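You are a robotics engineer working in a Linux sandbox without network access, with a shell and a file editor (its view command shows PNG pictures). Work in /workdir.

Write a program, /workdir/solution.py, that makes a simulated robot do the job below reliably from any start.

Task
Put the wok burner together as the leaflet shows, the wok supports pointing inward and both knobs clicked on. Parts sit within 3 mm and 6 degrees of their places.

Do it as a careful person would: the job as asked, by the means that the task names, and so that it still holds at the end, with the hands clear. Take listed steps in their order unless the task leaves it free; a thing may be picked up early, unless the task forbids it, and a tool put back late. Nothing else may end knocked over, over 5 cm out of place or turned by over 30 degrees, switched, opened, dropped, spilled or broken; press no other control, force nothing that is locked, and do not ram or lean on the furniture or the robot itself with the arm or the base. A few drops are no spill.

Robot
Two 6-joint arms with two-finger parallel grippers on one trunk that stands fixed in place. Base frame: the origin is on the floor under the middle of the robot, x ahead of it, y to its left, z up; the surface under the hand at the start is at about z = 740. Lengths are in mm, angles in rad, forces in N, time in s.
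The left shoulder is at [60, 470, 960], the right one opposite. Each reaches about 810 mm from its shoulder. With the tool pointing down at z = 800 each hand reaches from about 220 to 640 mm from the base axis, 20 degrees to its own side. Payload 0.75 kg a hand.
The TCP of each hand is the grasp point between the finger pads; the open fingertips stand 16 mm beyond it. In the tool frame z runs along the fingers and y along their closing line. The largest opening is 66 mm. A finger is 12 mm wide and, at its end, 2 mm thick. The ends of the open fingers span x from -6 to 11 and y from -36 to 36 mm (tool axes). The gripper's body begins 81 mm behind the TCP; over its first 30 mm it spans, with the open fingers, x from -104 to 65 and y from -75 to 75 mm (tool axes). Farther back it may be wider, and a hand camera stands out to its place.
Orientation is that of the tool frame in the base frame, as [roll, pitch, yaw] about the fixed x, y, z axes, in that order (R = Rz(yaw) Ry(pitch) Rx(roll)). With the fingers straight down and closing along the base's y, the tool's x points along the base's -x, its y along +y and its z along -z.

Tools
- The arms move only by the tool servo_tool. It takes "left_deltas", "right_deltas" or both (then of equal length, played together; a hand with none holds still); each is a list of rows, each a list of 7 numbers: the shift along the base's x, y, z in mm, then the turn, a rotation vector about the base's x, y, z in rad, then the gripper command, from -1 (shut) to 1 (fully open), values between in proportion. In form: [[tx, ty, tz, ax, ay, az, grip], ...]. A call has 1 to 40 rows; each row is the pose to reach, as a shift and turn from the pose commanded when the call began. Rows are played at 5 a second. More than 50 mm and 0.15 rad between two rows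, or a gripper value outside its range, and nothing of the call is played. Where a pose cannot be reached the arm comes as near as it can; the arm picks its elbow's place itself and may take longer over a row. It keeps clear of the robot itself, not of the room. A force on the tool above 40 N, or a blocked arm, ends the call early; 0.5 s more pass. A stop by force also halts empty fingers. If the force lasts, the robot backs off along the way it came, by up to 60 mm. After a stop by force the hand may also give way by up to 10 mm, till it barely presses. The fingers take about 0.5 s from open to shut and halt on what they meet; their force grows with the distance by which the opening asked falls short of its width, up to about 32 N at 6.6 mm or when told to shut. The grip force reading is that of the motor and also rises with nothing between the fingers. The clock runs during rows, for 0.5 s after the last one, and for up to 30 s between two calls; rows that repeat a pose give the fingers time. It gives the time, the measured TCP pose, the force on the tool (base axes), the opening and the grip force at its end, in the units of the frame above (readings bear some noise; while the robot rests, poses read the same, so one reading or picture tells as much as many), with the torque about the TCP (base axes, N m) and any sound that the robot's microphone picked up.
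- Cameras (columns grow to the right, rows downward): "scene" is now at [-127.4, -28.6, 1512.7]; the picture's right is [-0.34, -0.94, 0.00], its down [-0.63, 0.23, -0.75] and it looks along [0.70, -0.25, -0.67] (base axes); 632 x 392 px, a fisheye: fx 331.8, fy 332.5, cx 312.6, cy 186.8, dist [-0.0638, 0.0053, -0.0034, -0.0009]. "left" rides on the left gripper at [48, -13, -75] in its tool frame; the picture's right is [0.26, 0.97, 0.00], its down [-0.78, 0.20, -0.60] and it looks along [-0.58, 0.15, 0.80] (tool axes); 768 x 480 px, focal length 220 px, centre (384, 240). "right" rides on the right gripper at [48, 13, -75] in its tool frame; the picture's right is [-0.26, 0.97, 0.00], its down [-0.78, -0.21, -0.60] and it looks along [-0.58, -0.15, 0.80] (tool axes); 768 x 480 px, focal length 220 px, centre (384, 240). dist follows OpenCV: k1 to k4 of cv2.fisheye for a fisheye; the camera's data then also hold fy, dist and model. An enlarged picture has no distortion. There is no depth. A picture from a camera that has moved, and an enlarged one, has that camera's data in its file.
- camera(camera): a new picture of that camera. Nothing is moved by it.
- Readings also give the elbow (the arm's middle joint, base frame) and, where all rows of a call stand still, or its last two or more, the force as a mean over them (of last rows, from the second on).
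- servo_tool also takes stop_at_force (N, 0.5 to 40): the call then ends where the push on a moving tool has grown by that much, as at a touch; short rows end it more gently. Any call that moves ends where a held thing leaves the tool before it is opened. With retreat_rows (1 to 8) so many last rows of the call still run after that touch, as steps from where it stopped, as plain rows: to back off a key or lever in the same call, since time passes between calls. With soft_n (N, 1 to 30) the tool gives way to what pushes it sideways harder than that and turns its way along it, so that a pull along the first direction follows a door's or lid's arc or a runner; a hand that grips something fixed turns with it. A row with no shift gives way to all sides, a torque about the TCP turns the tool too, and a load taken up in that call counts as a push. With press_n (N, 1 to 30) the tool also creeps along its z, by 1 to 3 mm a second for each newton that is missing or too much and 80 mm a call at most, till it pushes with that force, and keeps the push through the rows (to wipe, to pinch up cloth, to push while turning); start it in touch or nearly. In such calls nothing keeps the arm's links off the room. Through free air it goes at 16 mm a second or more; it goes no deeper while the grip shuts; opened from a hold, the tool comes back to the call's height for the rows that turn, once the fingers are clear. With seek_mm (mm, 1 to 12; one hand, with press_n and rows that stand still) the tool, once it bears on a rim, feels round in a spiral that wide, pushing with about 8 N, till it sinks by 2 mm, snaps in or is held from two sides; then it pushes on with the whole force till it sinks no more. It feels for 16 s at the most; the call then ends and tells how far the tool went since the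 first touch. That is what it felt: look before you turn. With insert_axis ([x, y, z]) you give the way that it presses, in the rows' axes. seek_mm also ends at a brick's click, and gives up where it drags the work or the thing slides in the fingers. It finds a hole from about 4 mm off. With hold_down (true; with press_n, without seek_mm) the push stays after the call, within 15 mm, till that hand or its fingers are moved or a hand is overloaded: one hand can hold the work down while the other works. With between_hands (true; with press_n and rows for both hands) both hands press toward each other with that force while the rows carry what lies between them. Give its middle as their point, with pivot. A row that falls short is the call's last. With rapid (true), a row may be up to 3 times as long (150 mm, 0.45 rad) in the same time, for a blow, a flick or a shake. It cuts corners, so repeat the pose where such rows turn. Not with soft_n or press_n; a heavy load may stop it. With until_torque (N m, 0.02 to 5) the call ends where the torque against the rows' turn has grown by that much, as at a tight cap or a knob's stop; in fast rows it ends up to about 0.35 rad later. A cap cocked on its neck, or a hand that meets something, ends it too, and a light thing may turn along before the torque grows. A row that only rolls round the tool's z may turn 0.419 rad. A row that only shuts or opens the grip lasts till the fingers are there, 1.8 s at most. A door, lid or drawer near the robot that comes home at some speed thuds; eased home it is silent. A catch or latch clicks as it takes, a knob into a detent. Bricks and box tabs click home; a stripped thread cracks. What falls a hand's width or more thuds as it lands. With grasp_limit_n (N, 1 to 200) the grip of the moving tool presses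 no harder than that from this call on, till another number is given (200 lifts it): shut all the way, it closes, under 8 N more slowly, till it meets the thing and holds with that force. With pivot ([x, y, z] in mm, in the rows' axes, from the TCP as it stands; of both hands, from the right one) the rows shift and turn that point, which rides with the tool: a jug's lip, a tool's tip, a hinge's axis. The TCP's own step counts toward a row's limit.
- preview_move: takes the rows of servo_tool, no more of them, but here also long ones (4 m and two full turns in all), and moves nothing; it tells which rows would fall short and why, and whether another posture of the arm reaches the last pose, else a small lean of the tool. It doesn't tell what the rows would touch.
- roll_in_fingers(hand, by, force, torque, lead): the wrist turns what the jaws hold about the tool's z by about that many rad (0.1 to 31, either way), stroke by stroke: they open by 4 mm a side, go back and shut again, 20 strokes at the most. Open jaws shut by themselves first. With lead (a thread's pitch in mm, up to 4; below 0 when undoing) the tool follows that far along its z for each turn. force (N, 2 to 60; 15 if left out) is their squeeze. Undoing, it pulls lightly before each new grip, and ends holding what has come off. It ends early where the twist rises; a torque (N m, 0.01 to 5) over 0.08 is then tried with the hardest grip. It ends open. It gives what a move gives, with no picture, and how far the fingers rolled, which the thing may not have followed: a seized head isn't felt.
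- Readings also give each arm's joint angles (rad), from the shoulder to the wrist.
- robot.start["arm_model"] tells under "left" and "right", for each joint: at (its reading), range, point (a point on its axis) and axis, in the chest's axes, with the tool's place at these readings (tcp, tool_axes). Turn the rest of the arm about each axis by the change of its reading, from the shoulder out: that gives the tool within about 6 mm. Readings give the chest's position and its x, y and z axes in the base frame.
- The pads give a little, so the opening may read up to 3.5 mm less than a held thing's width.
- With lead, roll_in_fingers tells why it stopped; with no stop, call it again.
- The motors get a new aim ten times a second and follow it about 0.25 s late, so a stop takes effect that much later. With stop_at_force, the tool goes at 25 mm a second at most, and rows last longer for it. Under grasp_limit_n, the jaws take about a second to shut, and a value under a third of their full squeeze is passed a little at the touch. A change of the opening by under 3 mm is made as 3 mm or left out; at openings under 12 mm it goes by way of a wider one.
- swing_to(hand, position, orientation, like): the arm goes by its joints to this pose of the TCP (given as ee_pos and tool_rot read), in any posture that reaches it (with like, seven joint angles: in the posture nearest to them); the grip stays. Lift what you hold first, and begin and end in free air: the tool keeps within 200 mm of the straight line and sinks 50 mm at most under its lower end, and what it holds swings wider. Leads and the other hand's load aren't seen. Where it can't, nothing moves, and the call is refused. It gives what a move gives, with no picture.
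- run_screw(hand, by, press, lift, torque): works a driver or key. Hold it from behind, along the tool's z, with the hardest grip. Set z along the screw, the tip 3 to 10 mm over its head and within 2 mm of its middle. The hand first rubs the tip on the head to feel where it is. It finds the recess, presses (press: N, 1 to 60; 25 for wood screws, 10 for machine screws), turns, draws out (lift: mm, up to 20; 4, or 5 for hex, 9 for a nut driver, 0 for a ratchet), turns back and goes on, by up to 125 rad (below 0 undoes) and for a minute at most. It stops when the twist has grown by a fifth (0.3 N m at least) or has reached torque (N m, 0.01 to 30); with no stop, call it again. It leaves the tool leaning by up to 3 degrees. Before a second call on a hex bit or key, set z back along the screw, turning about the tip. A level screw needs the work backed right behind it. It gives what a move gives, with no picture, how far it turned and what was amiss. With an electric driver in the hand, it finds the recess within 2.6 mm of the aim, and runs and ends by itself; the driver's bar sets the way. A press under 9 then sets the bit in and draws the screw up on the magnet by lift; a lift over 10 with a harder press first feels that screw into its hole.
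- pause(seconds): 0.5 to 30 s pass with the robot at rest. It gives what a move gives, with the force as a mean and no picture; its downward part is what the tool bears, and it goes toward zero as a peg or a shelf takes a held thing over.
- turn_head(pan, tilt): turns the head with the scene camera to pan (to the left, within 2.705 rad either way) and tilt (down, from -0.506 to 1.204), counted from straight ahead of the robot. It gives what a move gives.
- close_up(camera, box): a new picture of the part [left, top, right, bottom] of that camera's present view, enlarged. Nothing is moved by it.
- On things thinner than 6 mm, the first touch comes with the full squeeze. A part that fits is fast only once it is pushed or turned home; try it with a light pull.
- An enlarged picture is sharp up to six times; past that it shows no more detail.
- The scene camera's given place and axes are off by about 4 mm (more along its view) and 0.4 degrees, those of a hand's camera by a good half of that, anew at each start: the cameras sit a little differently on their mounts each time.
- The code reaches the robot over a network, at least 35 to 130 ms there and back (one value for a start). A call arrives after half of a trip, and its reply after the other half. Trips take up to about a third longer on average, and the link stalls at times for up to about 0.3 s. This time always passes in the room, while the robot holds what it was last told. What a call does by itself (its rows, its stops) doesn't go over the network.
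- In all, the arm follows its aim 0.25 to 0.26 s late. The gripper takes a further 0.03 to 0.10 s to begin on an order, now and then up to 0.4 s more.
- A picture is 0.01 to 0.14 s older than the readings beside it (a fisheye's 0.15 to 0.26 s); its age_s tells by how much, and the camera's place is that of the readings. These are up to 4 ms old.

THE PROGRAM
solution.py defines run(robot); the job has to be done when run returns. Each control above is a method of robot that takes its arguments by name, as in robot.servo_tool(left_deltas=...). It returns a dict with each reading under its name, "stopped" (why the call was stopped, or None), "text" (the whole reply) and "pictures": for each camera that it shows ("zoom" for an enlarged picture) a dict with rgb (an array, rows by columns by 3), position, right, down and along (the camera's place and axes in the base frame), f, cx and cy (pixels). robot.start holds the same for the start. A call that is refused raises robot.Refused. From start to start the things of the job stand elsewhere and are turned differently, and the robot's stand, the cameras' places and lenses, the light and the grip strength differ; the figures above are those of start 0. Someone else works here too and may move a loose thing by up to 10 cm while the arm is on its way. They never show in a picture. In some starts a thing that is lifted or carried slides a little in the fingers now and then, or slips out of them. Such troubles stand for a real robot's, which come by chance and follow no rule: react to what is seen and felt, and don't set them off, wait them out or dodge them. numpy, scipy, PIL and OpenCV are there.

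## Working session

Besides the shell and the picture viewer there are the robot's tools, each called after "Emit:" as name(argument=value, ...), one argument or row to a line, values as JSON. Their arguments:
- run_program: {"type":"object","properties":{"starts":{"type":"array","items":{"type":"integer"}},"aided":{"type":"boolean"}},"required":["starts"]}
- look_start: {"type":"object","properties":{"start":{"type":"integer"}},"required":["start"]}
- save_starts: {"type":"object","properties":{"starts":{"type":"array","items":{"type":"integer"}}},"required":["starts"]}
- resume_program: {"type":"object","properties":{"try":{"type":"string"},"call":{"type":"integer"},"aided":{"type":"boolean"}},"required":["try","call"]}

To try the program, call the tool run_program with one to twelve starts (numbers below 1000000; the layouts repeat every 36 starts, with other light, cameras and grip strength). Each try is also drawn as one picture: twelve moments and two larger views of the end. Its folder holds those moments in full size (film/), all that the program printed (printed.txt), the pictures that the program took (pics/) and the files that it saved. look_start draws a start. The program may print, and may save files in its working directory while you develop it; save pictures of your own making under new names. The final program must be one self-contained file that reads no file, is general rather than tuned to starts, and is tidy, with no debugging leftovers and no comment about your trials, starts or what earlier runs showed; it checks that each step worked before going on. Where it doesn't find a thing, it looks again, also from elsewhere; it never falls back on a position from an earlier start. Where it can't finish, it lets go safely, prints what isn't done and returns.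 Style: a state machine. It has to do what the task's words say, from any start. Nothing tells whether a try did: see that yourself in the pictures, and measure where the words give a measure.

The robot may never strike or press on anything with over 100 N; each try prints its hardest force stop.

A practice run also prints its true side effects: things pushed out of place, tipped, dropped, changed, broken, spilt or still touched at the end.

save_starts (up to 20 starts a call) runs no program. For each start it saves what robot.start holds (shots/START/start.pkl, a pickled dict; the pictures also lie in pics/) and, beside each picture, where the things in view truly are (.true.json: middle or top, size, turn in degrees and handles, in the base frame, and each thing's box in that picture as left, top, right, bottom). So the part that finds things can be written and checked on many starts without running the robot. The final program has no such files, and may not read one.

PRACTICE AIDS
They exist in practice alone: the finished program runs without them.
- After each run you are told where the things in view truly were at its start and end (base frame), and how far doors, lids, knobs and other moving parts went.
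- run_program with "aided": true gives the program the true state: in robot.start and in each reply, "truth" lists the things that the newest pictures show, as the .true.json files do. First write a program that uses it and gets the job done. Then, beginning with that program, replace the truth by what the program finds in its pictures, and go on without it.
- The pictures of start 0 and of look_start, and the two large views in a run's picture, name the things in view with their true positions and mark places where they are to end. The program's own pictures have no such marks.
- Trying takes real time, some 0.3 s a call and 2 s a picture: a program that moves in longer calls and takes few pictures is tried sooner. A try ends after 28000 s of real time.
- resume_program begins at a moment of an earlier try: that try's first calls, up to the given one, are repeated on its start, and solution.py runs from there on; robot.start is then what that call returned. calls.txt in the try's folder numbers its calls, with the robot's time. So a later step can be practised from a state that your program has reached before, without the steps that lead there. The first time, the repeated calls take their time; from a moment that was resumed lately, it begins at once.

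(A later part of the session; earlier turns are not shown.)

```bash
cd /workdir && cat src/f_eyes.py src/g_plan.py src/h_scene.py
```

```text
# ---------------------------------------------------------------- the cameras

TABLE = 740.0


def table_colour(view, middle, half):
    """The colour of the bare table round a place, from a view with untouched colours."""
    marks = np.linspace(-half, half, 40)
    pixels = view.project([[(middle[0] + x, middle[1] + y, TABLE) for x in marks] for y in marks])
    colours = view.sample(pixels)[lookup(view.clear, pixels) > 0.9]
    light = colours.sum(1)
    low, high = np.percentile(light, (50, 85))
    return colours[(light >= low) & (light <= high)].mean(0)


def enlargement(lens, points):
    """The box of a camera's picture that takes in the points."""
    pixels = np.clip(lens.project(points), 0, lens.size - 1)
    low, high = pixels.min(0), pixels.max(0)
    shape = lens.size if lens.dist is None else np.full(2, lens.size.min())
    half = shape / 2 * np.clip(((high - low) / shape).max(), 0.17, 0.99)
    middle = np.clip((low + high) / 2, half, lens.size - half)
    return np.r_[middle - half, middle + half].tolist()


class HandCamera:
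    """Takes a hand's pictures, and learns from what they show where the hand really is."""

    def __init__(self, arm):
        self.arm = arm
        self.lens = View(arm.robot.start["pictures"][arm.side], (1, 1, 1))
        self.given = self.mount = inv(arm.read) @ self.lens.pose
        self.white = np.ones(3)
        self.last_joints = arm.joints

    @property
    def fingers(self):
        return finger_shape(self.arm.gap, 1.0), self.arm.tool

    def take(self, points=None):
        """A new picture, enlarged to take in the points if there are any."""
        arm = self.arm
        if points is None:
            picture = arm.robot.camera(camera=arm.side)["pictures"][arm.side]
        else:
            self.lens.pose = arm.tool @ self.mount
            picture = arm.robot.close_up(camera=arm.side, box=enlargement(self.lens, points))["pictures"]["zoom"]
        view = View(picture, self.white)
        view.meta = {k: picture[k] for k in ("position", "f", "cx", "cy")}, self.white  # dev
        arm.read = view.pose @ inv(self.given)
        view.pose = arm.tool @ self.mount
        view.screen([self.fingers])
        view.image /= np.clip(np.percentile(view.image[::6, ::6].mean(2), 85), 0.45, 1.1)
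        travel = min(norm(arm.joints - self.last_joints), 1.0)
        arm.doubt = arm.doubt + np.eye(6) * (0.001 + 0.004 * travel) ** 2
        self.last_joints = arm.joints
        return view

    def adjust(self, place):
        """Takes the table's colour from round a place, and the camera's true mount from the fingers."""
        picture = self.arm.robot.camera(camera=self.arm.side)["pictures"][self.arm.side]
        view = View(picture, (1, 1, 1))
        view.screen([self.fingers])
        self.white = table_colour(view, place, 150)
        view = View(picture, self.white)
        view.pose = self.given
        match = fit(view, [(finger_shape(self.arm.gap), np.eye(4))], view.eye, spread(1.5, 1.5, 0.15, 0.15), (4, 2, 1.4))
        if match.quality > 0.3:
            self.mount = inv(match.motion) @ self.given

    def locate(self, view, thing, looseness, screens=(), span=0.0, yaws=(0.0,), least=0.4):
        """Fits the thing to the view, and shares the difference between its pose and the arm's errors."""
        arm, pivot, shape = self.arm, thing.middle, thing.kind.shape
        screens = [self.fingers, *screens]
        J = arm.chain.jacobian(arm.joints + arm.errors, pivot)
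        covariance = J @ arm.doubt @ J.T + looseness
        starts, step = [np.eye(4)], max(2.5, span / 12)
        if span:
            found = scan(view, shape, [twist(thing.middle, 0, UP * yaw) @ thing.pose for yaw in yaws], span, step)[0]
            starts.append(found @ inv(thing.pose))
        log_fit("locate", view, [thing.body], screens, pivot=pivot, covariance=covariance, motion=starts[-1], step=step)  # dev
        match = max((fit(view, [thing.body], pivot, covariance, (2 * step, step, 1.2, 0.8), screens, start)
                     for start in starts), key=lambda match: match.quality)
        if match.quality < 0.5:
            doubt = arm.doubt + np.diag((MISREADING / 3) ** 2)
            wider = J @ doubt @ J.T + looseness
            starts = [pose(view.pose[:3, :2] @ offset) for offset in itertools.product((-9, -4.5, 0, 4.5, 9), repeat=2)]
            other = search(view, [thing.body], pivot, wider, starts, screens)
            trace("  searched", match.quality, other.quality)  # dev
            if other.quality > match.quality + 0.15:
                match, covariance, arm.doubt = other, wider, doubt
        if match.quality < least or match.count < 15:
            return 0.0
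        share = looseness @ np.linalg.solve(covariance, np.r_[apply(match.motion, pivot) - pivot, rotvec(match.motion)])
        moved = twist(pivot, share[:3], share[3:])
        arm.errors = arm.chain.inverse(moved @ inv(match.motion) @ arm.tool)[0] - arm.joints
        blend = covariance + np.linalg.inv(match.information + 1e-6 * np.eye(6))
        arm.doubt = arm.doubt - arm.doubt @ J.T @ np.linalg.solve(blend, J @ arm.doubt)
        view.pose = arm.tool @ self.mount
        thing.pose = moved @ thing.pose
        return match.quality

    def measure(self, view, kind, grasp, screens=()):
        """How a held part lies in the fingers: the tool's pose in the part's frame, and how well that fits.

        If it is not where it was, it may have slid down or swung about the line between the pads."""
        tool = self.arm.tool
        part, pivot = tool @ inv(grasp), apply(tool, PINCH)
        bodies, screens = [(kind.shape, part)], [self.fingers, *screens]
        log_fit("hold", view, bodies, screens, pivot=pivot, tool=tool)  # dev
        best = fit(view, bodies, pivot, spread(0.8, 0.8, 1.2, 1.2), (2, 1.2, 0.8), screens)
        if best.quality < 0.55:
            starts = [twist(pivot, -UP * slide, tool[:3, 1] * swing * DEG)
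                      for slide in (0, 4, 8, -3) for swing in (0, -7, 7, -14, 14, -22, 22)]
            other = search(view, bodies, pivot, spread(1.5, 2, 3, 3), starts, screens)
            best = other if other.quality > best.quality + 0.15 else best
        return inv(best.motion @ part) @ tool, best.quality


# ---------------------------------------------------------------- planning

HEADINGS = np.arange(72) * 5 * DEG
LEANS = np.arange(-20, 51, 5) * DEG
PINCH = np.array([2.5, 0.0, 7.0])       # about where the pads touch a part, in tool axes
HOVER = 45.0          # how high above a grip the hand first looks


def gripper_points(opening):
    """Points on the skin of the fingers, the gripper's body and the camera, in tool axes."""
    points = []
    for z in (16, 11, 6, 0, -7, -15, -24, -34, -45, -56, -68):
        share = min((16 - z) / 61, 1.0)
        back, front, thick = -2 - 12 * share, 9.5 + 13 * share + 9 * (z < -40), 2 + 22 * share
        points += [(x, side * (opening / 2 + y), z) for side in (-1, 1) for y in (0, thick / 2, thick)
                   for x in np.linspace(back, front, 3)]
    points += [(x, y, -78) for x in (-18, 0, 18) for y in np.linspace(-75, 75, 11)]
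    points += [(x, y, z) for x, z in ((35, -68), (53, -68), (60, -78), (66, -95), (66, -125)) for y in np.linspace(-36, 36, 5)]
    points += [(x, y, -90) for x in np.linspace(-104, -30, 6) for y in np.linspace(-40, 40, 5)]
    points += [(x, y, z) for x, y in ((-112, -40), (-112, 40), (0, -75), (0, 75)) for z in (-115, -150)]
    points += [(x, y, z) for x in (-45, 45) for y in (-45, 45) for z in (-190, -240)]
    return np.array(points)


class Relief:
    """The heights of the table and of what stands on it."""

    def __init__(self, things, cell=2.0, corner=(60, -800), size=(940, 1500), margins=(2, 6, 10)):
        self.cell, self.corner = cell, np.array(corner, float)
        heights = np.full((int(size[0] / cell), int(size[1] / cell)), TABLE, np.float32)
        for thing in things:
            reach = max(thing.kind.radius, thing.kind.height) + 10
            low, high = self.cells(thing.pose[:2, 3] + [[-reach], [reach]], heights.shape)
            patch = heights[low[0]:high[0], low[1]:high[1]]
            patch[:] = np.maximum(patch, self.tops(thing, tuple(low), tuple(high)))
        discs = [cv2.getStructuringElement(cv2.MORPH_ELLIPSE, (2 * int(m / cell) + 1,) * 2) for m in margins]
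        self.layers = [cv2.dilate(heights, disc) for disc in discs]

    def cells(self, places, shape):
        return np.clip(np.rint((places - self.corner) / self.cell).astype(int), 0, np.array(shape) - 1)

    def tops(self, thing, low, high):
        key = thing.pose.tobytes(), self.cell, low, high
        if thing.drawn[0] != key:
            xy = np.moveaxis(np.mgrid[low[0]:high[0], low[1]:high[1]], 0, -1) * self.cell + self.corner
            eye, back = thing.pose[:3, 3] + UP * 1e5, inv(thing.pose)
            feet = np.c_[xy.reshape(-1, 2), np.full(xy.size // 2, TABLE)]
            hits = np.minimum(thing.kind.shape.first_hit(apply(back, eye), apply(back, feet)), 1)
            thing.drawn = key, (eye[2] + hits * (TABLE - eye[2])).reshape(xy.shape[:2])
        return thing.drawn[1]

    def headroom(self, points):
        """For each margin, how far the lowest of each row of points stays above everything."""
        i, j = np.moveaxis(self.cells(points[..., :2], self.layers[0].shape), -1, 0)
        return [(points[..., 2] - layer[i, j]).min(-1) for layer in self.layers]


def spread_points(poses, points):
    return points @ np.swapaxes(poses[..., :3, :3], -1, -2) + poses[..., None, :3, 3]


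@functools.lru_cache(maxsize=None)
def grasps(kind):
    """Tool poses in the part's frame, a row for each lean, hold and side and a column for each heading, and their costs."""
    rows, costs = [], []
    for (height, pad), side, lean in itertools.product(kind.holds, (-1, 1) if kind.wall else (0,), LEANS):
        G = np.tile(np.eye(4), (len(HEADINGS), 1, 1))
        G[:, :3, :3] = tool_turn(HEADINGS, lean, -side * kind.slant)
        G[:, :3, 3] = spin(HEADINGS, 2)[..., 1] * side * kind.wall + UP * height - G[:, :3, :3] @ [PINCH[0], 0, pad]
        rows.append(G)
        costs.append(((lean - 10 * DEG) / (28 * DEG)) ** 2 + 0.8 * (pad > kind.holds[0][1]))
    G, cost = np.array(rows), np.tile(np.array(costs)[:, None], len(HEADINGS))
    if kind.turns:
        own = Relief([Thing(kind, upright(0, 0, TABLE))], 0.5, (-100, -100), (200, 200), (0.5, 3))
        touch, near = own.headroom(spread_points(G, gripper_points(kind.width + 5)) + UP * TABLE)
        cost = np.where(touch > 0.5, cost + 0.9 * (near < 0.5), np.inf)
    return G, cost


def toil(arm, poses, relief, opening):
    """The cost of having the tool at each pose, and of getting there from above."""
    cost = np.maximum(arm.strain(poses), arm.strain(shifted(poses, UP * 50)))
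    fine = np.isfinite(cost)
    touch, near, wide = relief.headroom(spread_points(poses[fine], gripper_points(opening)))
    cost[fine] += np.where(touch > 2, 1.5 * (near < 2) + 0.5 * (wide < 2), np.inf)
    return cost


def openings(kind):
    """How wide the fingers are to take the part, and to let it go."""
    return (kind.width + 12,) * 2 if kind.wall else (kind.width + 20, kind.width + 7)


def taking_costs(arm, kind, T, relief):
    G, cost = grasps(kind)
    return cost + toil(arm, T @ G, relief, openings(kind)[0]) + arm.overload(T @ G, kind.weight)


def putting_costs(arm, kind, T, relief):
    """For each grasp, the least cost of putting the part at T in any turn that looks the same."""
    poses = T @ grasps(kind)[0]
    cost = toil(arm, poses, relief, openings(kind)[1]) + 0.2 * arm.overload(poses, kind.weight)
    repeats = kind.turns or len(HEADINGS)
    return np.tile(cost.reshape(len(cost), repeats, -1).min(1), repeats)


@dataclasses.dataclass
class Plan:
    cost: float
    arm: Arm
    part: Thing
    grasp: np.ndarray             # the tool's pose in the part's frame
    seat: int = None              # where the part goes: onto this seat, or else
    spot: np.ndarray = None       # to this pose on the table, to be taken anew
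    landing: np.ndarray = None    # the pose into which it tips from there, if it is being stood up


def cheapest(kind, costs):
    index = np.unravel_index(costs.argmin(), costs.shape)
    return float(costs[index]), grasps(kind)[0][index]


def direct_plans(arms, part, seats, relief):
    kind, plans = part.kind, []
    for arm in arms:
        taking = taking_costs(arm, kind, part.pose, relief)
        for number, seat in seats.items():
            cost, grasp = cheapest(kind, taking + putting_costs(arm, kind, seat, relief))
            plans.append(Plan(cost, arm, part, grasp, number))
    return plans


def free_spots(kind, frame, relief):
    """Places on the table beside the frame with room for the part, the nearest to the robot's middle first."""
    radius = kind.radius + 25
    disc = [(r * math.cos(a), r * math.sin(a), 0.5) for r in np.arange(0, radius, 8) for a in np.arange(0, 6.28, 8 / radius)]
    spots = np.array([frame.pose @ pose((x, y, 0)) for x in range(-140, 141, 35) for y in range(-420, 421, 35)])
    spots = spots[relief.headroom(spread_points(spots, np.array(disc)))[2] > 0]
    return sorted(spots, key=lambda T: math.hypot(T[0, 3] - 250, T[1, 3]))


def relay_plan(arms, part, seats, frame, relief):
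    """The best way to set the part down where, and so turned that, a hand can then bring it to a seat."""
    kind, (G, own) = part.kind, grasps(part.kind)
    taking = [taking_costs(arm, kind, part.pose, relief) for arm in arms]
    seating = [own + np.min([putting_costs(arm, kind, S, relief) for S in seats.values()], 0) for arm in arms]
    best = Plan(np.inf, arms[0], part, G[0, 0])
    spots = free_spots(kind, frame, relief)
    for spot in spots[:24] + spots[24::4]:
        there = [taking_costs(arm, kind, spot, relief) - np.minimum(own, 99) for arm in arms]
        for k, yaw in enumerate(HEADINGS):
            turned = [np.roll(cost, -k, axis=1) for cost in there]
            onward = min((a + b).min() for a, b in zip(turned, seating))
            for arm, a, b in zip(arms, taking, turned):
                cost, grasp = cheapest(kind, a + (b if kind.turns else b.min(1, keepdims=True)))
                if cost + onward < best.cost:
                    best = Plan(cost + onward, arm, part, grasp, spot=spot @ upright(0, 0, 0, yaw))
    return best


@functools.lru_cache(maxsize=None)
def odd_grasps(kind):
    """Fingertip grasps for a part that lies askew: a row for each heading and end, a column for each lean all round."""
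    ends = (kind.holds[-1][0] - 1,) if kind is HEAD else (kind.holds[-1][0] - 1, 9)
    G = np.tile(np.eye(4), (len(kind.axes) * len(ends), len(HEADINGS), 1, 1))
    for row, (heading, height) in zip(G, itertools.product(kind.axes, ends)):
        row[:, :3, :3] = tool_turn(heading * DEG, HEADINGS)
        row[:, :3, 3] = UP * height - row[:, :3, :3] @ [PINCH[0], 0, 10]
    x, y, z = np.moveaxis(spread_points(np.linalg.inv(G), kind.shape.edges[:, :3]), -1, 0)
    share = np.minimum((16 - z) / 61, 1)
    beside = np.maximum(np.maximum(-0.8 - 12.7 * share - x, x - 8.6 - 13.1 * share), z - 16)
    swept = (np.abs(y) > kind.width / 2 + 1) & (np.abs(y) < openings(kind)[0] / 2 + 3 + 22 * share)
    room = np.where(swept | (z < -60), beside, 10).min(-1)
    beyond = np.abs(G[..., 2, 3] + 16 * G[..., 2, 2] - kind.height / 2) > kind.height / 2 - 4
    return G, np.where(room > 1, 3 * ramp(room, 5, 1) + 3 * beyond, np.inf)


def odd_costs(arm, kind, poses, relief):
    """For each pose of the part, the cost of each odd grasp. The fingers have to close level."""
    G, costs = odd_grasps(kind)[0], []
    for batch in np.array_split(poses, len(poses) // 24 + 1):
        tools = batch[:, None, None] @ G
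        lean = np.arctan2(-tools[..., 2, 0], -tools[..., 2, 2])
        level = (np.abs(tools[..., 2, 1]) < 0.06) & (lean > -38 * DEG) & (lean < 57 * DEG)
        costs.append(np.full(level.shape, np.inf))
        costs[-1][level] = (toil(arm, tools[level], relief, openings(kind)[0]) + arm.overload(tools[level], kind.weight)
                            + ((lean[level] - 8 * DEG) / (30 * DEG)) ** 2)
    return np.concatenate(costs)


def righting_plan(arms, part, frame, relief):
    """The first of at most three moves that stand a fallen part up. Each may leave it to tip the last bit by itself."""
    kind, (G, own) = part.kind, odd_grasps(part.kind)
    spots = free_spots(kind, frame, relief)
    places = np.array([spot @ upright(0, 0, 0, yaw) @ rest for rest in kind.rests
                       for spot in spots[::len(spots) // 12 + 1] for yaw in HEADINGS[::4]])
    slacks = np.arange(-1, 2) if kind is HEAD else np.arange(-5, 6)
    there = [odd_costs(arm, kind, shifted(places, UP * 5), relief) for arm in arms]
    left = np.where(places[:, 2, 2] > 0.98, np.linalg.norm(places[:, :3, 3] - part.middle, axis=1) / 400, np.inf)
    for _ in range(3):
        putting = [cost + left[:, None, None] for cost in there]
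        onward = [np.array([np.roll(cost.min(0), -k, 1) + own + 0.08 * k * k + 4 for k in slacks]) for cost in putting]
        left = np.min([left] + [(cost + after.min(0)).min((1, 2)) for cost, after in zip(there, onward)], 0)
    count = kind.turns or len(HEADINGS)
    spins = np.array([upright(0, 0, 0, k * 2 * math.pi / count) for k in range(count)])
    totals = np.array([odd_costs(arm, kind, part.pose @ spins, relief)[:, None] + after for arm, after in zip(arms, onward)])
    a, turn, slack, row, lean = np.unravel_index(totals.argmin(), totals.shape)
    last = (lean + slacks[slack]) % len(HEADINGS)
    landing, grasp = places[putting[a][:, row, last].argmin()], spins[turn] @ G[row, lean]
    spot = landing @ G[row, last] @ inv(grasp)
    return Plan(float(totals.min()), arms[a], part, grasp, None, shifted(spot, UP * (TABLE - kind.heights(spot)[0])),
                landing @ inv(spins[turn]))


def easiest_turn(arm, kind, T, grasp, relief, count):
    """Of count turns of the part at T, the one in which the hand best lets it go, and its cost."""
    options = np.array([T @ upright(0, 0, 0, k * 2 * math.pi / count) for k in range(count)])
    costs = toil(arm, options @ grasp, relief, openings(kind)[1])
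    return options[costs.argmin()], float(costs.min())


def route(arm, goal, relief, points):
    """Joint positions that lead up, across and down to the goal, with the points (tool axes) kept clear."""
    start, best = arm.tool, None
    for height in TABLE + np.array([60, 100, 130, 160, 190, 220, 260, 300, 340]):
        up, down = (arm.line(T, shifted(T, UP * max(height - T[2, 3], 0))) for T in (start, goal))
        a, b = up[-1], down[-1]
        for tucked in (0.0, 0.25, 0.5):
            via = np.minimum((a + b) / 2 + tucked * np.array([0, -1, 1, 0, 0, 0]), arm.chain.limits[:, 1] - 0.1)
            shares = np.linspace(0, 1, int(np.abs(b - a).max() / 0.03) + 3)[:, None]
            path = np.vstack([a + (via - a) * shares, via + (b - via) * shares])
            poses = np.array([arm.chain.forward(q + arm.errors) for q in path])
            room = relief.headroom(spread_points(poses, points))[2].min()
            if best is None or room > best[0] + 3:
                best = room, up + [via] + down[::-1]
            if room > 14:
                return best[1]
    trace("route room", best[0])  # dev
    return best[1]


# ---------------------------------------------------------------- what stands where

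WORKTOP = np.array([[-222.0, -540.0], [460.0, 540.0]])        # its corners, seen from the frame
STANDING = spread(5, 0.3, 0.2, 5)
PAINTED = {BLACK: (HEAD, SUPPORT, BLACK_KNOB), BRASS: (LARGE_CAP, SMALL_CAP), RED: (RED_KNOB,)}

Sighting = collections.namedtuple("Sighting", "quality thing")


def settle(view, kind, T, screens, covariance=STANDING):
    """Fits a thing that lies about at T, and tells how well it fits."""
    thing = Thing(kind, T)
    match = fit(view, [thing.body], thing.middle, covariance, (8, 4, 2.5, 1.5), screens)
    shift = (apply(match.motion, thing.middle) - thing.middle) * [1, 1, 0]
    thing.pose = twist(thing.middle, shift, UP * yaw_of(match.motion)) @ T
    return Sighting(match.quality * min(match.count / 25, 1), thing)


def seek(view, kind, place, span, yaws, screens, rest=np.eye(4), covariance=STANDING):
    """The best sighting of a kind of thing within span of a place."""
    poses = [upright(*place[:2], TABLE, yaw) @ rest for yaw in yaws]
    return settle(view, kind, scan(view, kind.shape, poses, span, max(3, span / 12))[0], screens, covariance)


def best_of(sightings):
    return max(sightings, key=lambda sighting: sighting.quality)


def recognise(view, kind, place, span, rests, screens, covariance=STANDING):
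    """The best sighting of a kind of thing near a place, in any of the rests and at any turn."""
    sightings = []
    for rest in rests:
        yaws = kind.yaws(10 * DEG) if abs(rest[2, 2]) > 0.98 else HEADINGS[::2]
        for group in np.array_split(yaws, len(yaws) // 12 + 1):
            sightings.append(seek(view, kind, place, span, group, screens, rest, covariance))
    return best_of(sightings)


class Scene:
    def __init__(self, robot):
        self.robot = robot
        self.platform = Thing(PLATFORM, upright(0, 0, TABLE))
        self.frame = self.leaflet = self.room = self.lens = None
        self.parts = []
        self.fallen = set()               # the kinds of which a part may have fallen over

    @property
    def things(self):
        return [thing for thing in (self.frame, self.leaflet, self.room, self.platform, *self.parts) if thing]

    def seated(self, kind):
        return [part for part in self.parts if part.kind is kind and part.seat is not None]

    def loose(self, kind=None):
        return [part for part in self.parts if kind in (None, part.kind) and part.seat is None]

    def missing(self, kind):
        return kind.count - len(self.seated(kind)) - len(self.loose(kind))

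    def screens(self, *without):
        """The bodies that may hide something."""
        bodies = [thing.body for thing in self.things if thing not in (self.room, self.platform, *without)]
        return bodies + [(PLATFORM.shape, shifted(self.platform.pose, (-7, 0, -6)))]

    def on_worktop(self, points):
        local = apply(inv(self.frame.pose), points)[..., :2]
        return ((local > WORKTOP[0]) & (local < WORKTOP[1])).all(-1)

    def picture(self, points=None):
        """A picture of the scene camera, enlarged to take in the points if there are any."""
        if points is None:
            picture = self.robot.camera(camera="scene")["pictures"]["scene"]
            view = self.lens = View(picture, (1, 1, 1))
        else:
            picture = self.robot.close_up(camera="scene", box=enlargement(self.lens, points))["pictures"]["zoom"]
            view = View(picture, (1, 1, 1))
            view.screen([thing.body for thing in (self.leaflet,) if thing])
        middle = (420, -50) if points is None else np.mean(points, 0)
        return View(picture, table_colour(view, middle, 190))

    def find_frame(self):
        """Finds the frame and the leaflet behind it. What is on the frame goes with it."""
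        view = self.picture()
        poses = [upright(450, y, TABLE, yaw) for y in (-250, 0, 250) for yaw in np.arange(-40, 50, 10) * DEG]
        rough = Thing(FRAME, scan(view, FRAME.shape, poses, 220, 12)[0])
        view = self.picture(rough.bounds(50))
        mounted = [part for part in self.parts if part.seat is not None]
        screens = [(part.kind.shape, rough.pose @ inv(self.frame.pose) @ part.pose) for part in mounted]
        quality, frame = best_of(settle(view, FRAME, rough.pose @ upright(0, 0, 0, k * math.pi / 2), screens) for k in range(4))
        quality, frame = settle(view, FRAME, frame.pose, screens)
        trace("frame", quality, frame.pose[:2, 3], yaw_of(frame.pose) / DEG)  # dev
        if quality < 0.35:
            return False
        for part in mounted:
            part.pose = frame.pose @ inv(self.frame.pose) @ part.pose
        self.frame, self.room = frame, Thing(SURROUNDINGS, frame.pose)
        guess = frame.pose @ pose((260, 0, 0))
        view = self.picture(apply(guess, list(itertools.product((-40, 140), (-310, 310), (0, 280)))))
        quality, self.leaflet = seek(view, LEAFLET, guess[:, 3], 110, yaw_of(guess) + np.arange(-9, 10, 3) * DEG, [frame.body])
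        trace("leaflet", quality, (inv(frame.pose) @ self.leaflet.pose)[:2, 3], yaw_of(self.leaflet.pose) / DEG)  # dev
        show("leaflet", view, [self.leaflet.body, frame.body])  # dev
        return True

    def unchanged(self):
        """Whether one picture still shows the frame and each loose part where they were."""
        view = self.picture()
        scores = [scan(view, thing.kind.shape, [thing.pose], 9, 3)[1] for thing in (self.frame, *self.loose())]
        trace("roll call", np.array(scores) * 100)  # dev
        if scores[0] < 0.1:
            self.find_frame()
        return min(scores) > 0.1

    def survey(self):
        """Finds the loose parts anew. Those that the scene camera cannot see are believed to be where they were."""
        before = self.loose()
        self.parts = [part for part in self.parts if part not in before]
        for y in (-330, 330, 0):
            view = self.picture(apply(self.frame.pose, list(itertools.product((-222, 400), (y - 220, y + 220), (0, 50)))))
            self.take_stock(view)
            show("survey", view, [thing.body for thing in self.parts + [self.frame]])  # dev
        for part in before:
            counts = [len(Contour(self.lens, [part.body], screens).points) for screens in (self.screens(), ())]
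            if self.missing(part.kind) and counts[0] < 0.6 * counts[1] and self.is_free(part):
                self.parts.append(part)

    def is_free(self, part):
        """Whether no other part is known to stand in its place."""
        return all(norm(part.middle - other.middle) > 22 for other in self.loose())

    def take_stock(self, view, in_front=()):
        """Adds the missing parts that the view shows on the worktop."""
        def note(sighting):
            quality, part = sighting
            whole = in_front or view.shows(view.project(part.bounds(0))).all()
            trace("  sighting", part.kind.name, quality, part.middle, part.pose[2, :3], bool(whole))  # dev
            clear = quality > (0.4 if part.kind.shape.faint else 0.6)
            if clear and whole and self.missing(part.kind) and self.on_worktop(part.middle) and self.is_free(part):
                self.parts.append(part)
                view.screen([part.body])

        view.screen([*in_front, *self.screens()])
        places = apply(self.frame.pose, [(x, y, 0) for x in range(-140, 400, 120) for y in range(-480, 481, 120)])
        for kind in (RING, PAN):
            if self.missing(kind):
                rough = [scan(view, kind.shape, [pose(place)], 88, 8) for place in places if view.shows(view.project(place))]
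                rough = sorted(rough, key=lambda found: -found[1])[:4]
                if rough:
                    note(best_of(settle(view, kind, T, [*in_front, *self.screens()]) for T, _ in rough))
        pixels = np.stack(np.meshgrid(*map(np.arange, view.size)), -1)
        places = view.on_plane(pixels, TABLE + 15)
        depths = (places - view.eye) @ view.pose[:3, 2]
        for paint, kinds in PAINTED.items():
            blobs = (view.map(paint, 1.0) > 0.5) & self.on_worktop(places) & (depths > 0)
            for _ in range(14):
                if not any(self.missing(kind) for kind in kinds):
                    break
                girth = cv2.distanceTransform((blobs & (view.clear > 0.5)).astype(np.uint8), cv2.DIST_L2, 3) * depths / view.f
                peak = np.unravel_index(girth.argmax(), girth.shape)
                if girth[peak] < 4.5:
                    break
                screens = [*in_front, *self.screens()]
                note(best_of(recognise(view, kind, places[peak], 55 if kind is HEAD else 15,
                                       kind.rests if kind in self.fallen else kind.rests[:1], screens) for kind in kinds))
                blobs &= np.linalg.norm(places - places[peak], axis=2) > 20
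```

```bash
cd /workdir && cat tr.sh exp4.py devhooks.py; ./tr.sh 019_start1 | cut -c1-600
```

```text
#!/bin/bash
# compact trace: one line per part
for r in "$@"; do echo; echo -n "#### $r"; grep -v -E "assembly|  frame|  head|sighting|^roll call|^lower |^at grasp|^push" runs/$r/trace.txt | sed -E 's/ +/ /g; s/\[ /[/g; s/ \]/]/g' | awk '
/^==/{printf "\n%s", $0; next}
/^calibrate/{printf " %s", $3; next}
/^look around/{printf " | around"; next}
/^look/{printf " L%s", $2; if($2<0.5) printf "%s",$NF; next}
/^ hold/{if($2<0.55) printf " h%s%s",$2,$NF; next}
/^carry/{printf " c%s", $3; next}
/^line up/{printf " ^"; next}
/^lowered/{printf " v%s,%s,%s", $2,$3,$4; next}
/^placed/{printf " P%s %s,%s,%s %s", $2,$3,$4,$5,$NF; next}
{printf " | %s", substr($0,1,200)}' | tr -d '[]' | sed 's/ spot None//; s/ 0\./ ./g; s/L0\./L./g; s/h0\./h./g'; done; echo
# tumble experiment: lets each part fall once, tilted
_ST = int(os.getcwd().rsplit('start', 1)[1].split('_')[0].split('/')[0]) if 'start' in os.getcwd() else -1
_MODE = {0: 's', 3: 's', 4: 'k', 7: 'k', 14: 'k', 2: 'c', 5: 'c'}.get(_ST)
_rng = np.random.default_rng(_ST + 7); _drops = collections.Counter()
if _MODE:
    STEPS = {'s': (SUPPORT,), 'k': KNOBS, 'c': (PAN, HEAD, LARGE_CAP, SMALL_CAP)}[_MODE]
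    _carry, _tick = Builder.carry, Builder.tick_off
    def carry(self):
        kind, arm = self.kind, self.arm
        if kind is PAN or _drops[kind] > len(self.scene.seated(kind)) * (kind not in KNOBS) + (kind in KNOBS):
            return _carry(self)
        _drops[kind] += 1
        axis = arm.tool[:3, 1] if kind is not SUPPORT else self.held[:3, 0]
        up = shifted(arm.tool, UP * (35 if kind is not HEAD else 0))
        opts = [twist(up[:3, 3], 0, axis * a * DEG) @ up for a in ((-45, 45) if kind is not HEAD else (-30, 30))]
        goal = min(opts, key=lambda T: float(toil(arm, T[None], self.relief(self.part), 40)[0]))
        arm.glide(up); arm.glide(goal, 25)
        trace("TUMBLE", self.held[:3, 3], self.held[2, :3])
        arm.fingers(kind.width + 25)
        return self.drop_out
    def tick_off(self):
        r = _tick(self)
        return self.finish if len(self.scene.seated(SMALL_CAP)) >= 3 else r
    Builder.carry, Builder.tick_off = carry, tick_off


# ---- dev hooks
import os, time, pickle
np.set_printoptions(precision=1, suppress=True, linewidth=200)
_T0 = time.time(); _N = [0, 1]
def trace(*a):
    with open('trace.txt', 'a') as f:
        print(*[('%.2f' % x if isinstance(x, float) else x) for x in a], file=f)
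def show(tag, view, bodies, screens=()):
    im = np.clip(view.image * 170, 0, 255).astype(np.uint8)[:, :, ::-1].copy()
    c = Contour(view, bodies, screens, True).search(4)
    if len(c.points):
        ok = agreement(c.offsets, c.merits, np.zeros(len(c.points)), 1.5)[1]
        for p, r, w in zip(c.pixels, c.rims, ok):
            cv2.circle(im, (int(p[0] * 16), int(p[1] * 16)), 12, ((0, 255, 0) if r else (255, 255, 0)) if w > 0.3 else (255, 0, 255), -1, cv2.LINE_AA, 4)
    os.makedirs('v', exist_ok=True); _N[0] += 1
    cv2.imwrite('v/%03d_%s.jpg' % (_N[0], tag), im, [cv2.IMWRITE_JPEG_QUALITY, 88])
    with open('trace.txt', 'r+') as f:
        s = f.read(); f.seek(len(s) - 1); f.write(' #%d\n' % _N[0])

_LOG = {'moves': [], 'fits': []}
def trace_reply(arm, reply):
    arm.last = reply
    extra = [l for l in reply["text"].splitlines() if not l.startswith(("left_", "right_", "chest", "head", "t:", "left joints allow", "right joints allow"))]
    if extra: trace("!!", *extra)
def log_move(arm, start, aim, rows):
    import sys
    _LOG['moves'].append(dict(side=arm.side, start=start, aim=aim, end=arm.joints, cmd=arm.command, way=arm.way, burden=arm.burden, trim=arm.trim, rows=rows, by=[sys._getframe(k).f_code.co_name for k in (2, 3, 4)]))
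def _name(shape):
    return next((k.name for k in (FRAME, LEAFLET, *STEPS) if k.shape is shape), None) or float(np.abs(shape.edges[:, 1]).min() * 2)
def log_fit(tag, view, bodies, screens, **more):
    _LOG['fits'].append(dict(tag=tag, n=_N[0] + 1, meta=view.meta, pose=view.pose, bodies=[(_name(s), T) for s, T in bodies], screens=[(_name(s), T) for s, T in screens], **more))
    if tag == 'placed': flush_logs()
def flush_logs():
    pickle.dump(_LOG, open('log.pkl', 'wb'))

#### 019_start1 | frame .91 411.4 -138.2 .40 | leaflet .70 226.3 102.1 -3.99 #1 .87 .88 .80 .81 | around
== drip pan right 575.5 -529.1 seat 0 lean 21.56 cost .20 L.82 L.86 | !! stopped in row 6 (right hand): the held thing left the tool; the commanded pose is now the measured one | BLOCKED grip stopped in row 6 (right hand): the held thing left the tool; the commanded pose is now the measured one | DROP OUT gap .00 | LOST | around
== drip pan right 574.7 -538.7 seat 0 lean 21.56 cost .20 |  searched .08 .10 L.00#16 | LOST | around
== drip pan right 509.5 -467.2 seat 0 lean 21.56 cost .20 L.66 L.70 c0.07 ^ ^ v0.4,0.7,0.5 P0.92 .5,0.7,0.2 #28
== burner head right 274.7 56.9 seat 0 lean 20.00 cost 1.19 | recognise .88 .88 . . 1. .36 L.88 L.88 c0.13 ^ ^ v0.2,0.9,0.6 P0.95 .5,0.7,0.4 #36
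== large cap right 317.6 -549. seat 0 lean 5.00 cost .46 | recognise .79 .79 . . 1. .00 L.78 L.75 c0.00 ^ ^ v0.2,-0.4,0.1 |  searched .00 .00 P0.80 .1,-0.4,0.1 #44
== small cap right 482.8 -311. seat 3 lean 5.00 cost .11 | recognise .85 .85 . . 1. .00 L.85 L.81 c0.08 ^ ^ v-0.2,-0.1,1.5 |  searched .17 .32 P0.72 -0.2,-0.3,0.2 #52
== small cap right 399.6 -358.5 seat 0 lean .00 cost .22 | recognise .85 .85 . . 1. .00 L.84 L.80 c0.19 ^ ^ v0.3,-0.1,0.4 P0.72 .3,-0.1,0.4 #60
== small cap right 238.7 -194.6 seat 5 lean 5.00 cost .40 | recognise .75 .75 . . 1. .00 L.75 L.78 c0.01 h.50#65 ^ ^ v0.4,-0.1,0.2 |  searched .50 .70 P0.71 .4,-0.,0.2 #68
== small cap right 328.9 -444.2 seat 4 lean 15.00 cost .90 | recognise .88 .88 . . 1. .00 L.87 L.81 c0.54 ^ ^ v0.3,-0.,1.6 P0.71 .4,0.2,0.4 #76
== small cap right 232.5 -285.9 seat 1 lean 10.00 cost 1.24 | recognise .79 .79 . . 1. .00 L.74 L.74 c0.62 ^ ^ v0.1,0.4,0.4 P0.73 .1,0.3,0.1 #84
== small cap right 266.2 -450. seat 2 lean 20.00 cost 1.33 | recognise .94 .94 . . 1. .00 L.85 L.92 c0.29 |  searched .47 .51 ^ |  searched .50 .55 ^ |  searched .46 .47 v-0.1,-0.2,0.1 P0.99 .5,-0.2,0.2 #92
== wind ring left 481.9 116.7 seat 0 lean 35.00 cost 2.65 |  searched .44 .83 L.83 L.81 c0.10 ^ ^ ^ ^ ^ ^ v-0.7,1.9,7.3 ^ v-0.6,1.6,0.5 P0.78 2.,1.,0.8 #106
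== wok support right 285. -619.6 seat 0 lean 20.00 cost 1.88 | recognise .96 .96 . . 1. .40 L.95 L.92 c0.04 ^ ^ v0.8,0.6,-0.5 P0.84 .6,0.7,-0.2 #114
== wok support right 261.7 -496.4 seat 3 lean 15.00 cost 2.29 | recognise .90 .90 . . 1. .22 L.89 L.89 c0.70 ^ ^ v0.4,0.4,-1. P0.82 .3,0.4,-0.7 #122
== wok support left 604.6 307. seat 1 lean 10.00 cost 1.20 | recognise .97 .97 . . 1. .24 L.97 L.99 c0.18 ^ ^ ^ ^ ^ ^ v0.1,0.2,3.6 P0.79 -0.,0.5,-0. #134
== wok support left 398.6 272.2 seat None spot 304.8 71.1 lean 5.00 cost 4.32 | recognise .95 .95 . . 1. .45 L.93 L.92 | set down .7 2.6 -1.2
== wok support right 304.8 71.1 seat 2 lean 10.00 cost .97 | recognise .97 .97 . . 1. .23 L.97 L.98 c0.05 ^ ^ v-1.,-0.5,-0. P0.78 -0.7,-0.6,0.5 #146
== red knob left 458.2 321.6 seat 0 lean 20.00 cost 1.41 | recognise .86 .87 -0. . -1. 180.00 L.87 L.88 c0.55 ^ ^ ^ ^ ^ ^ v-1.1,-4.2,13.5 ^ ^ ^ v-0.6,-1.9,13.2 ^ | PUT ASIDE 270.3 .8 | set down 3.8 1.5 7.2
== red knob right 270.3 .8 seat 0 lean 5.00 cost .19 | recognise .76 .76 . . 1. .13 L.75 L.84 c0.01 ^ ^ v-0.2,1.3,12.7 ^ ^ ^ v0.,0.1,6.7 P0.75 .,-0.,0.9 #175 | !! heard: snap
== black knob right 228.4 -99.7 seat 0 lean 5.00 cost .59 | recognise .70 .70 -0. . -1. 180.00 L.69 L.67 h.47#178 c0.13 ^ ^ v-0.4,-0.9,12.6 ^ v-0.8,-0.6,12.5 ^ ^ v-0.6,-0.8,12.8 ^ ^ v0.4,-0.4,3.3 P0.48 .,0.3,-0.1 #191 | !! heard: snap
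```

```bash
cd /workdir && ./tr.sh 019_start2 019_start4 019_start7 | cut -c1-500
```

```text
#### 019_start2 | frame .88 403.1 -141.2 -0.05 | leaflet .79 242.6 -52.9 -0.82 #1 .84 .88 .90 .86
== drip pan right 474.5 -371.9 seat 0 lean 21.56 cost .18 L.86 L.88 c0.07 ^ ^ v0.4,-1.2,0.5 P0.90 .4,-1.,0.3 #16
== burner head right 260.4 102.4 seat 0 lean 30.00 cost 3.77 | recognise .87 .88 . . 1. .70 L.87 L.90 | TUMBLE 259.7 126.2 772.4 .3 .4 .9 | DROP OUT gap 41.40 | LOST
== burner head left 264.9 126.8 seat 0 lean 40.00 cost 5.61 | recognise .85 .85 . . 1. .50 L.86 L.89 c0.45 ^ ^ v-0.3,0.6,0.5 P0.94 -0.2,0.6,0.4 #30
== large cap right 283.3 -437.3 seat 0 lean 10.00 cost .60 | recognise .78 .78 . . 1. .00 L.77 L.76 | TUMBLE 273.9 -447.7 815.4 -0.7 -0.1 .7 | DROP OUT gap 58.50 | LOST
== large cap right 237.6 -444.8 seat 0 lean 15.00 cost .85 | recognise .86 .86 . . 1. .00 L.75 L.90 c0.00 ^ ^ v-0.4,0.2,0.4 |  searched .00 .00 P0.95 -0.4,0.1,0. #44
== small cap right 612.7 -448. seat 0 lean 5.00 cost .10 | recognise .87 .87 . . 1. .00 L.86 L.82 | TUMBLE 582.2 -449.3 768.8 .4 -0.1 .9 | DROP OUT gap 50.80 | LOST
== small cap right 570. -447.6 seat None spot 543.2 -489. lean 70.00 cost 8.79 | recognise .91 .91 -1. . .1 .28 L.90 L.88 | set down -0.3 2.9 -0.8
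== small cap right 542.8 -491.3 seat 0 lean 5.00 cost .10 | recognise .87 .87 . . 1. .03 L.86 L.82 c0.25 ^ ^ v-0.1,-0.4,0.4 P0.72 -0.4,-0.3,0.1 #62
== small cap right 309.9 -300. seat 3 lean 5.00 cost .46 | recognise .79 .79 . . 1. .00 L.80 L.78 | TUMBLE 242.6 -350.3 762.9 .2 .1 1. | DROP OUT gap 51.50 | LOST
== small cap right 242.5 -345.6 seat None spot 474. -414.5 lean 75.00 cost 9.56 | recognise .93 .93 -1. . .1 1.38 L.93 L.90 | set down .1 .7 -2.5
== small cap right 472.8 -421.2 seat 3 lean 5.00 cost .27 | recognise .85 .85 . . 1. .03 L.85 L.81 c0.19 ^ ^ v0.3,-0.2,0.5 | true up 1.72 -0.38 P0.74 -0.4,0.1,0.1 #81
== small cap right 293. -504.2 seat 4 lean 10.00 cost .69 | recognise .79 .80 . . 1. .00 L.77 L.75 | TUMBLE 283.3 -508.3 812.8 -0.7 .1 .7 | DROP OUT gap 50.80 | LOST
== small cap right 318.3 -508.7 seat None spot 544.8 -479.4 lean 165.00 cost 18.87 | recognise .97 .97 -0. . -1. .00 L.97 L.97 | set down .8 1.5 -0.2
== small cap right 544.9 -479.1 seat None spot 546.7 -494.6 lean 40.00 cost 8.19 | recognise .88 .87 -1. . .1 .33 L.88 L.79 | set down -1.1 -1.6 .5
== small cap right 542.7 -491.3 seat 5 lean 10.00 cost .03 | recognise .88 .88 . . 1. .03 L.87 L.79 c0.03 ^ ^ v-0.3,0.4,0.1 P0.78 -0.4,0.2,-0.1 #103
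#### 019_start4 | frame .74 398.7 -42.1 .10 | leaflet .62 169.6 -66.7 4.29 #1 .88 .92 .89 .83
== red knob left 254.2 318.6 seat 0 lean 5.00 cost .48 | recognise .78 .78 -0. . -1. 180.00 L.76 L.74 | TUMBLE 241.2 327.8 815.5 -0.6 .4 .7 | !! heard: thud | DROP OUT gap 55.60 | !! heard: thud | LOST | around | around | around | around | NO PLAN red knob | NO PLAN red knob | NO PLAN red knob
#### 019_start7 | frame .91 458.1 -101.1 -0.05 | leaflet .66 224.9 18.9 -5.95 #1 .82 .83 .91 .87
== red knob left 319.2 315.9 seat 0 lean 10.00 cost 1.27 | recognise .81 .81 -0. . -1. 180.00 L.80 L.72 | TUMBLE 308.9 307.3 807.7 -0.6 -0.3 .7 | !! heard: thud, thud | DROP OUT gap 55.60 | LOST |  searched .00 .00 | around | around | around | around | around | around | around | around | NO PLAN red knob |  searched .00 .00 | around | around | around | around | around | around | around | around | NO PLAN red knob |  searched .00 .00 | around | around | around | around | around | around | around 
```

```bash
cd /workdir && awk '/^== wind ring/,/^== wok support right/' runs/019_start1/trace.txt | grep -E "^(==|line up|lower|placed|at grasp|look|carry)" | cut -c1-150; awk '/^== wok support left/,/^== black knob/' runs/019_start1/trace.txt | grep -E "^(==|line up|lower|placed|at grasp|carry|set|PUT)" | cut -c1-150
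```

```text
== wind ring left [481.9 116.7] seat 0 spot None lean 35.00 cost 2.65
look 0.83 [-0.5  1.3  0. ] [ 0.9 -8.3 37.2] [ 29.5 -32.7  52.2 -46.  -39.5  15. ] #93
look 0.81 [-0.  0.  0.] [ 4.6 -5.  34. ] [ 30.5 -31.7  51.2 -46.5 -40.4  17.3] #94
at grasp [ 0.4 -1.   0.4]
carry cost 0.10
line up [ 0.8 -7.6 23.2] tilt 2.44 turn 0.00
line up [ 6.9  2.6 23.6] tilt 0.69 turn 0.00
line up [ 6.7  2.3 22.3] tilt 1.16 turn 0.00
line up [ 6.3  1.3 22.5] tilt 1.04 turn 0.00
line up [ 6.1  0.8 22.1] tilt 0.86 turn 0.00
line up [ 5.5  0.9 21.8] tilt 0.57 turn 0.00
lower 3 [1.2 1.5 3.8]
lower -3.00 [2.1 1.6 2.6]
lower -3.00 [2.4 1.4 2.5]
lowered [-0.7  1.9  7.3] tilt 0.35
line up [-0.5  0.   3.7] tilt 1.38 turn 0.00
lower 3 [-0.5  1.2  2.8]
lower -3.00 [-0.9  1.9 -1.2]
lowered [-0.6  1.6  0.5] tilt 0.93
placed 0.78 [2.  1.  0.8] [0.  0.2 0. ] #106
== wok support right [ 285.  -619.6] seat 0 spot None lean 20.00 cost 1.88
== wok support left [604.6 307. ] seat 1 spot None lean 10.00 cost 1.20
at grasp [-1.3  2.2  1.8]
carry cost 0.18
line up [-1.   4.9 40.2] tilt 0.35 turn 0.41
line up [-2.1  0.3 18.9] tilt 3.47 turn 0.66
line up [-3.1  3.6 20.3] tilt 3.49 turn 0.35
line up [-3.7  2.6 20.1] tilt 0.42 turn 0.06
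line up [-3.5  2.8 20.8] tilt 0.46 turn 0.05
line up [-3.7  1.8 24. ] tilt 0.45 turn 0.23
lower 11 [-5.3 -1.  19. ]
lower 11 [-0.3 -0.6 10.3]
lower 3.26 [-0.5 -0.3  5.1]
lower -3.00 [-0.8 -0.5  3.3]
lower -3.00 [-0.8 -0.5  3.1]
lowered [0.1 0.2 3.6] tilt 1.76
placed 0.79 [-0.   0.5 -0. ] [-0.  0. -0.] #134
== wok support left [398.6 272.2] seat None spot [304.8  71.1] lean 5.00 cost 4.32
at grasp [-1.1 -0.4  0.3]
set down [ 0.7  2.6 -1.2]
== wok support right [304.8  71.1] seat 2 spot None lean 10.00 cost 0.97
at grasp [-0.5 -0.2 -1.4]
carry cost 0.05
line up [ 3.3  4.9 34.2] tilt 0.70 turn 0.12
line up [ 0.5 -0.6 21.8] tilt 0.23 turn 0.05
lower 11 [ 1.  -0.  10.6]
lower 3.57 [ 0.6 -0.3  3.5]
lower -3.00 [-0.2 -0.3 -0.7]
lowered [-1.  -0.5 -0. ] tilt 0.35
placed 0.78 [-0.7 -0.6  0.5] [ 0.1 -0.2 -0.2] #146
== red knob left [458.2 321.6] seat 0 spot None lean 20.00 cost 1.41
at grasp [-0.3  1.4  0.1]
carry cost 0.55
line up [-4.8  0.4 35.5] tilt 0.81 turn 0.00
line up [-1.2 -2.9 15.8] tilt 0.58 turn 0.00
line up [-1.1 -2.5 16. ] tilt 0.50 turn 0.00
line up [-1.9 -3.6 19. ] tilt 0.59 turn 0.00
line up [-1.  -3.7 20.7] tilt 0.38 turn 0.00
line up [-0.6 -2.6 20.3] tilt 0.46 turn 0.00
lower 7 [-0.7 -1.9 14.9]
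lower 7 [ 0.  -3.9 13.8]
lowered [-1.1 -4.2 13.5] tilt 0.83
line up [ 1.6 -6.3 21.8] tilt 0.20 turn 0.00
line up [ 0.1 -2.5 19.3] tilt 0.40 turn 0.00
line up [ 0.1 -1.6 18.3] tilt 0.54 turn 0.00
lower 7 [ 0.9 -4.4 12.4]
lower 5.36 [ 1.  -4.3 12.4]
lowered [-0.6 -1.9 13.2] tilt 17.25
line up [-3.  -3.5 22.4] tilt 17.65 turn 0.00
PUT ASIDE [270.3   0.8]
set down [3.8 1.5 7.2]
== red knob right [270.3   0.8] seat 0 spot None lean 5.00 cost 0.19
at grasp [ 0.7  0.3 -0.5]
carry cost 0.01
line up [ 2.2  1.6 32.5] tilt 0.25 turn 0.00
line up [-0.3  1.5 18.4] tilt 0.28 turn 0.00
lower 7 [-0.1  1.2 12.3]
lower 5.30 [ 0.   1.5 12.1]
lowered [-0.2  1.3 12.7] tilt 0.59
line up [ 0.2  2.  20.9] tilt 1.10 turn 0.00
line up [ 0.   1.8 19.8] tilt 1.41 turn 0.00
line up [ 0.9 -0.6 16.8] tilt 0.67 turn 0.00
lower 7 [ 0.2 -0.2  6.3]
lowered [0.  0.1 6.7] tilt 0.58
placed 0.75 [ 0.  -0.   0.9] [ 0.2  0.6 -0. ] #175
== black knob right [228.4 -99.7] seat 0 spot None lean 5.00 cost 0.59
```

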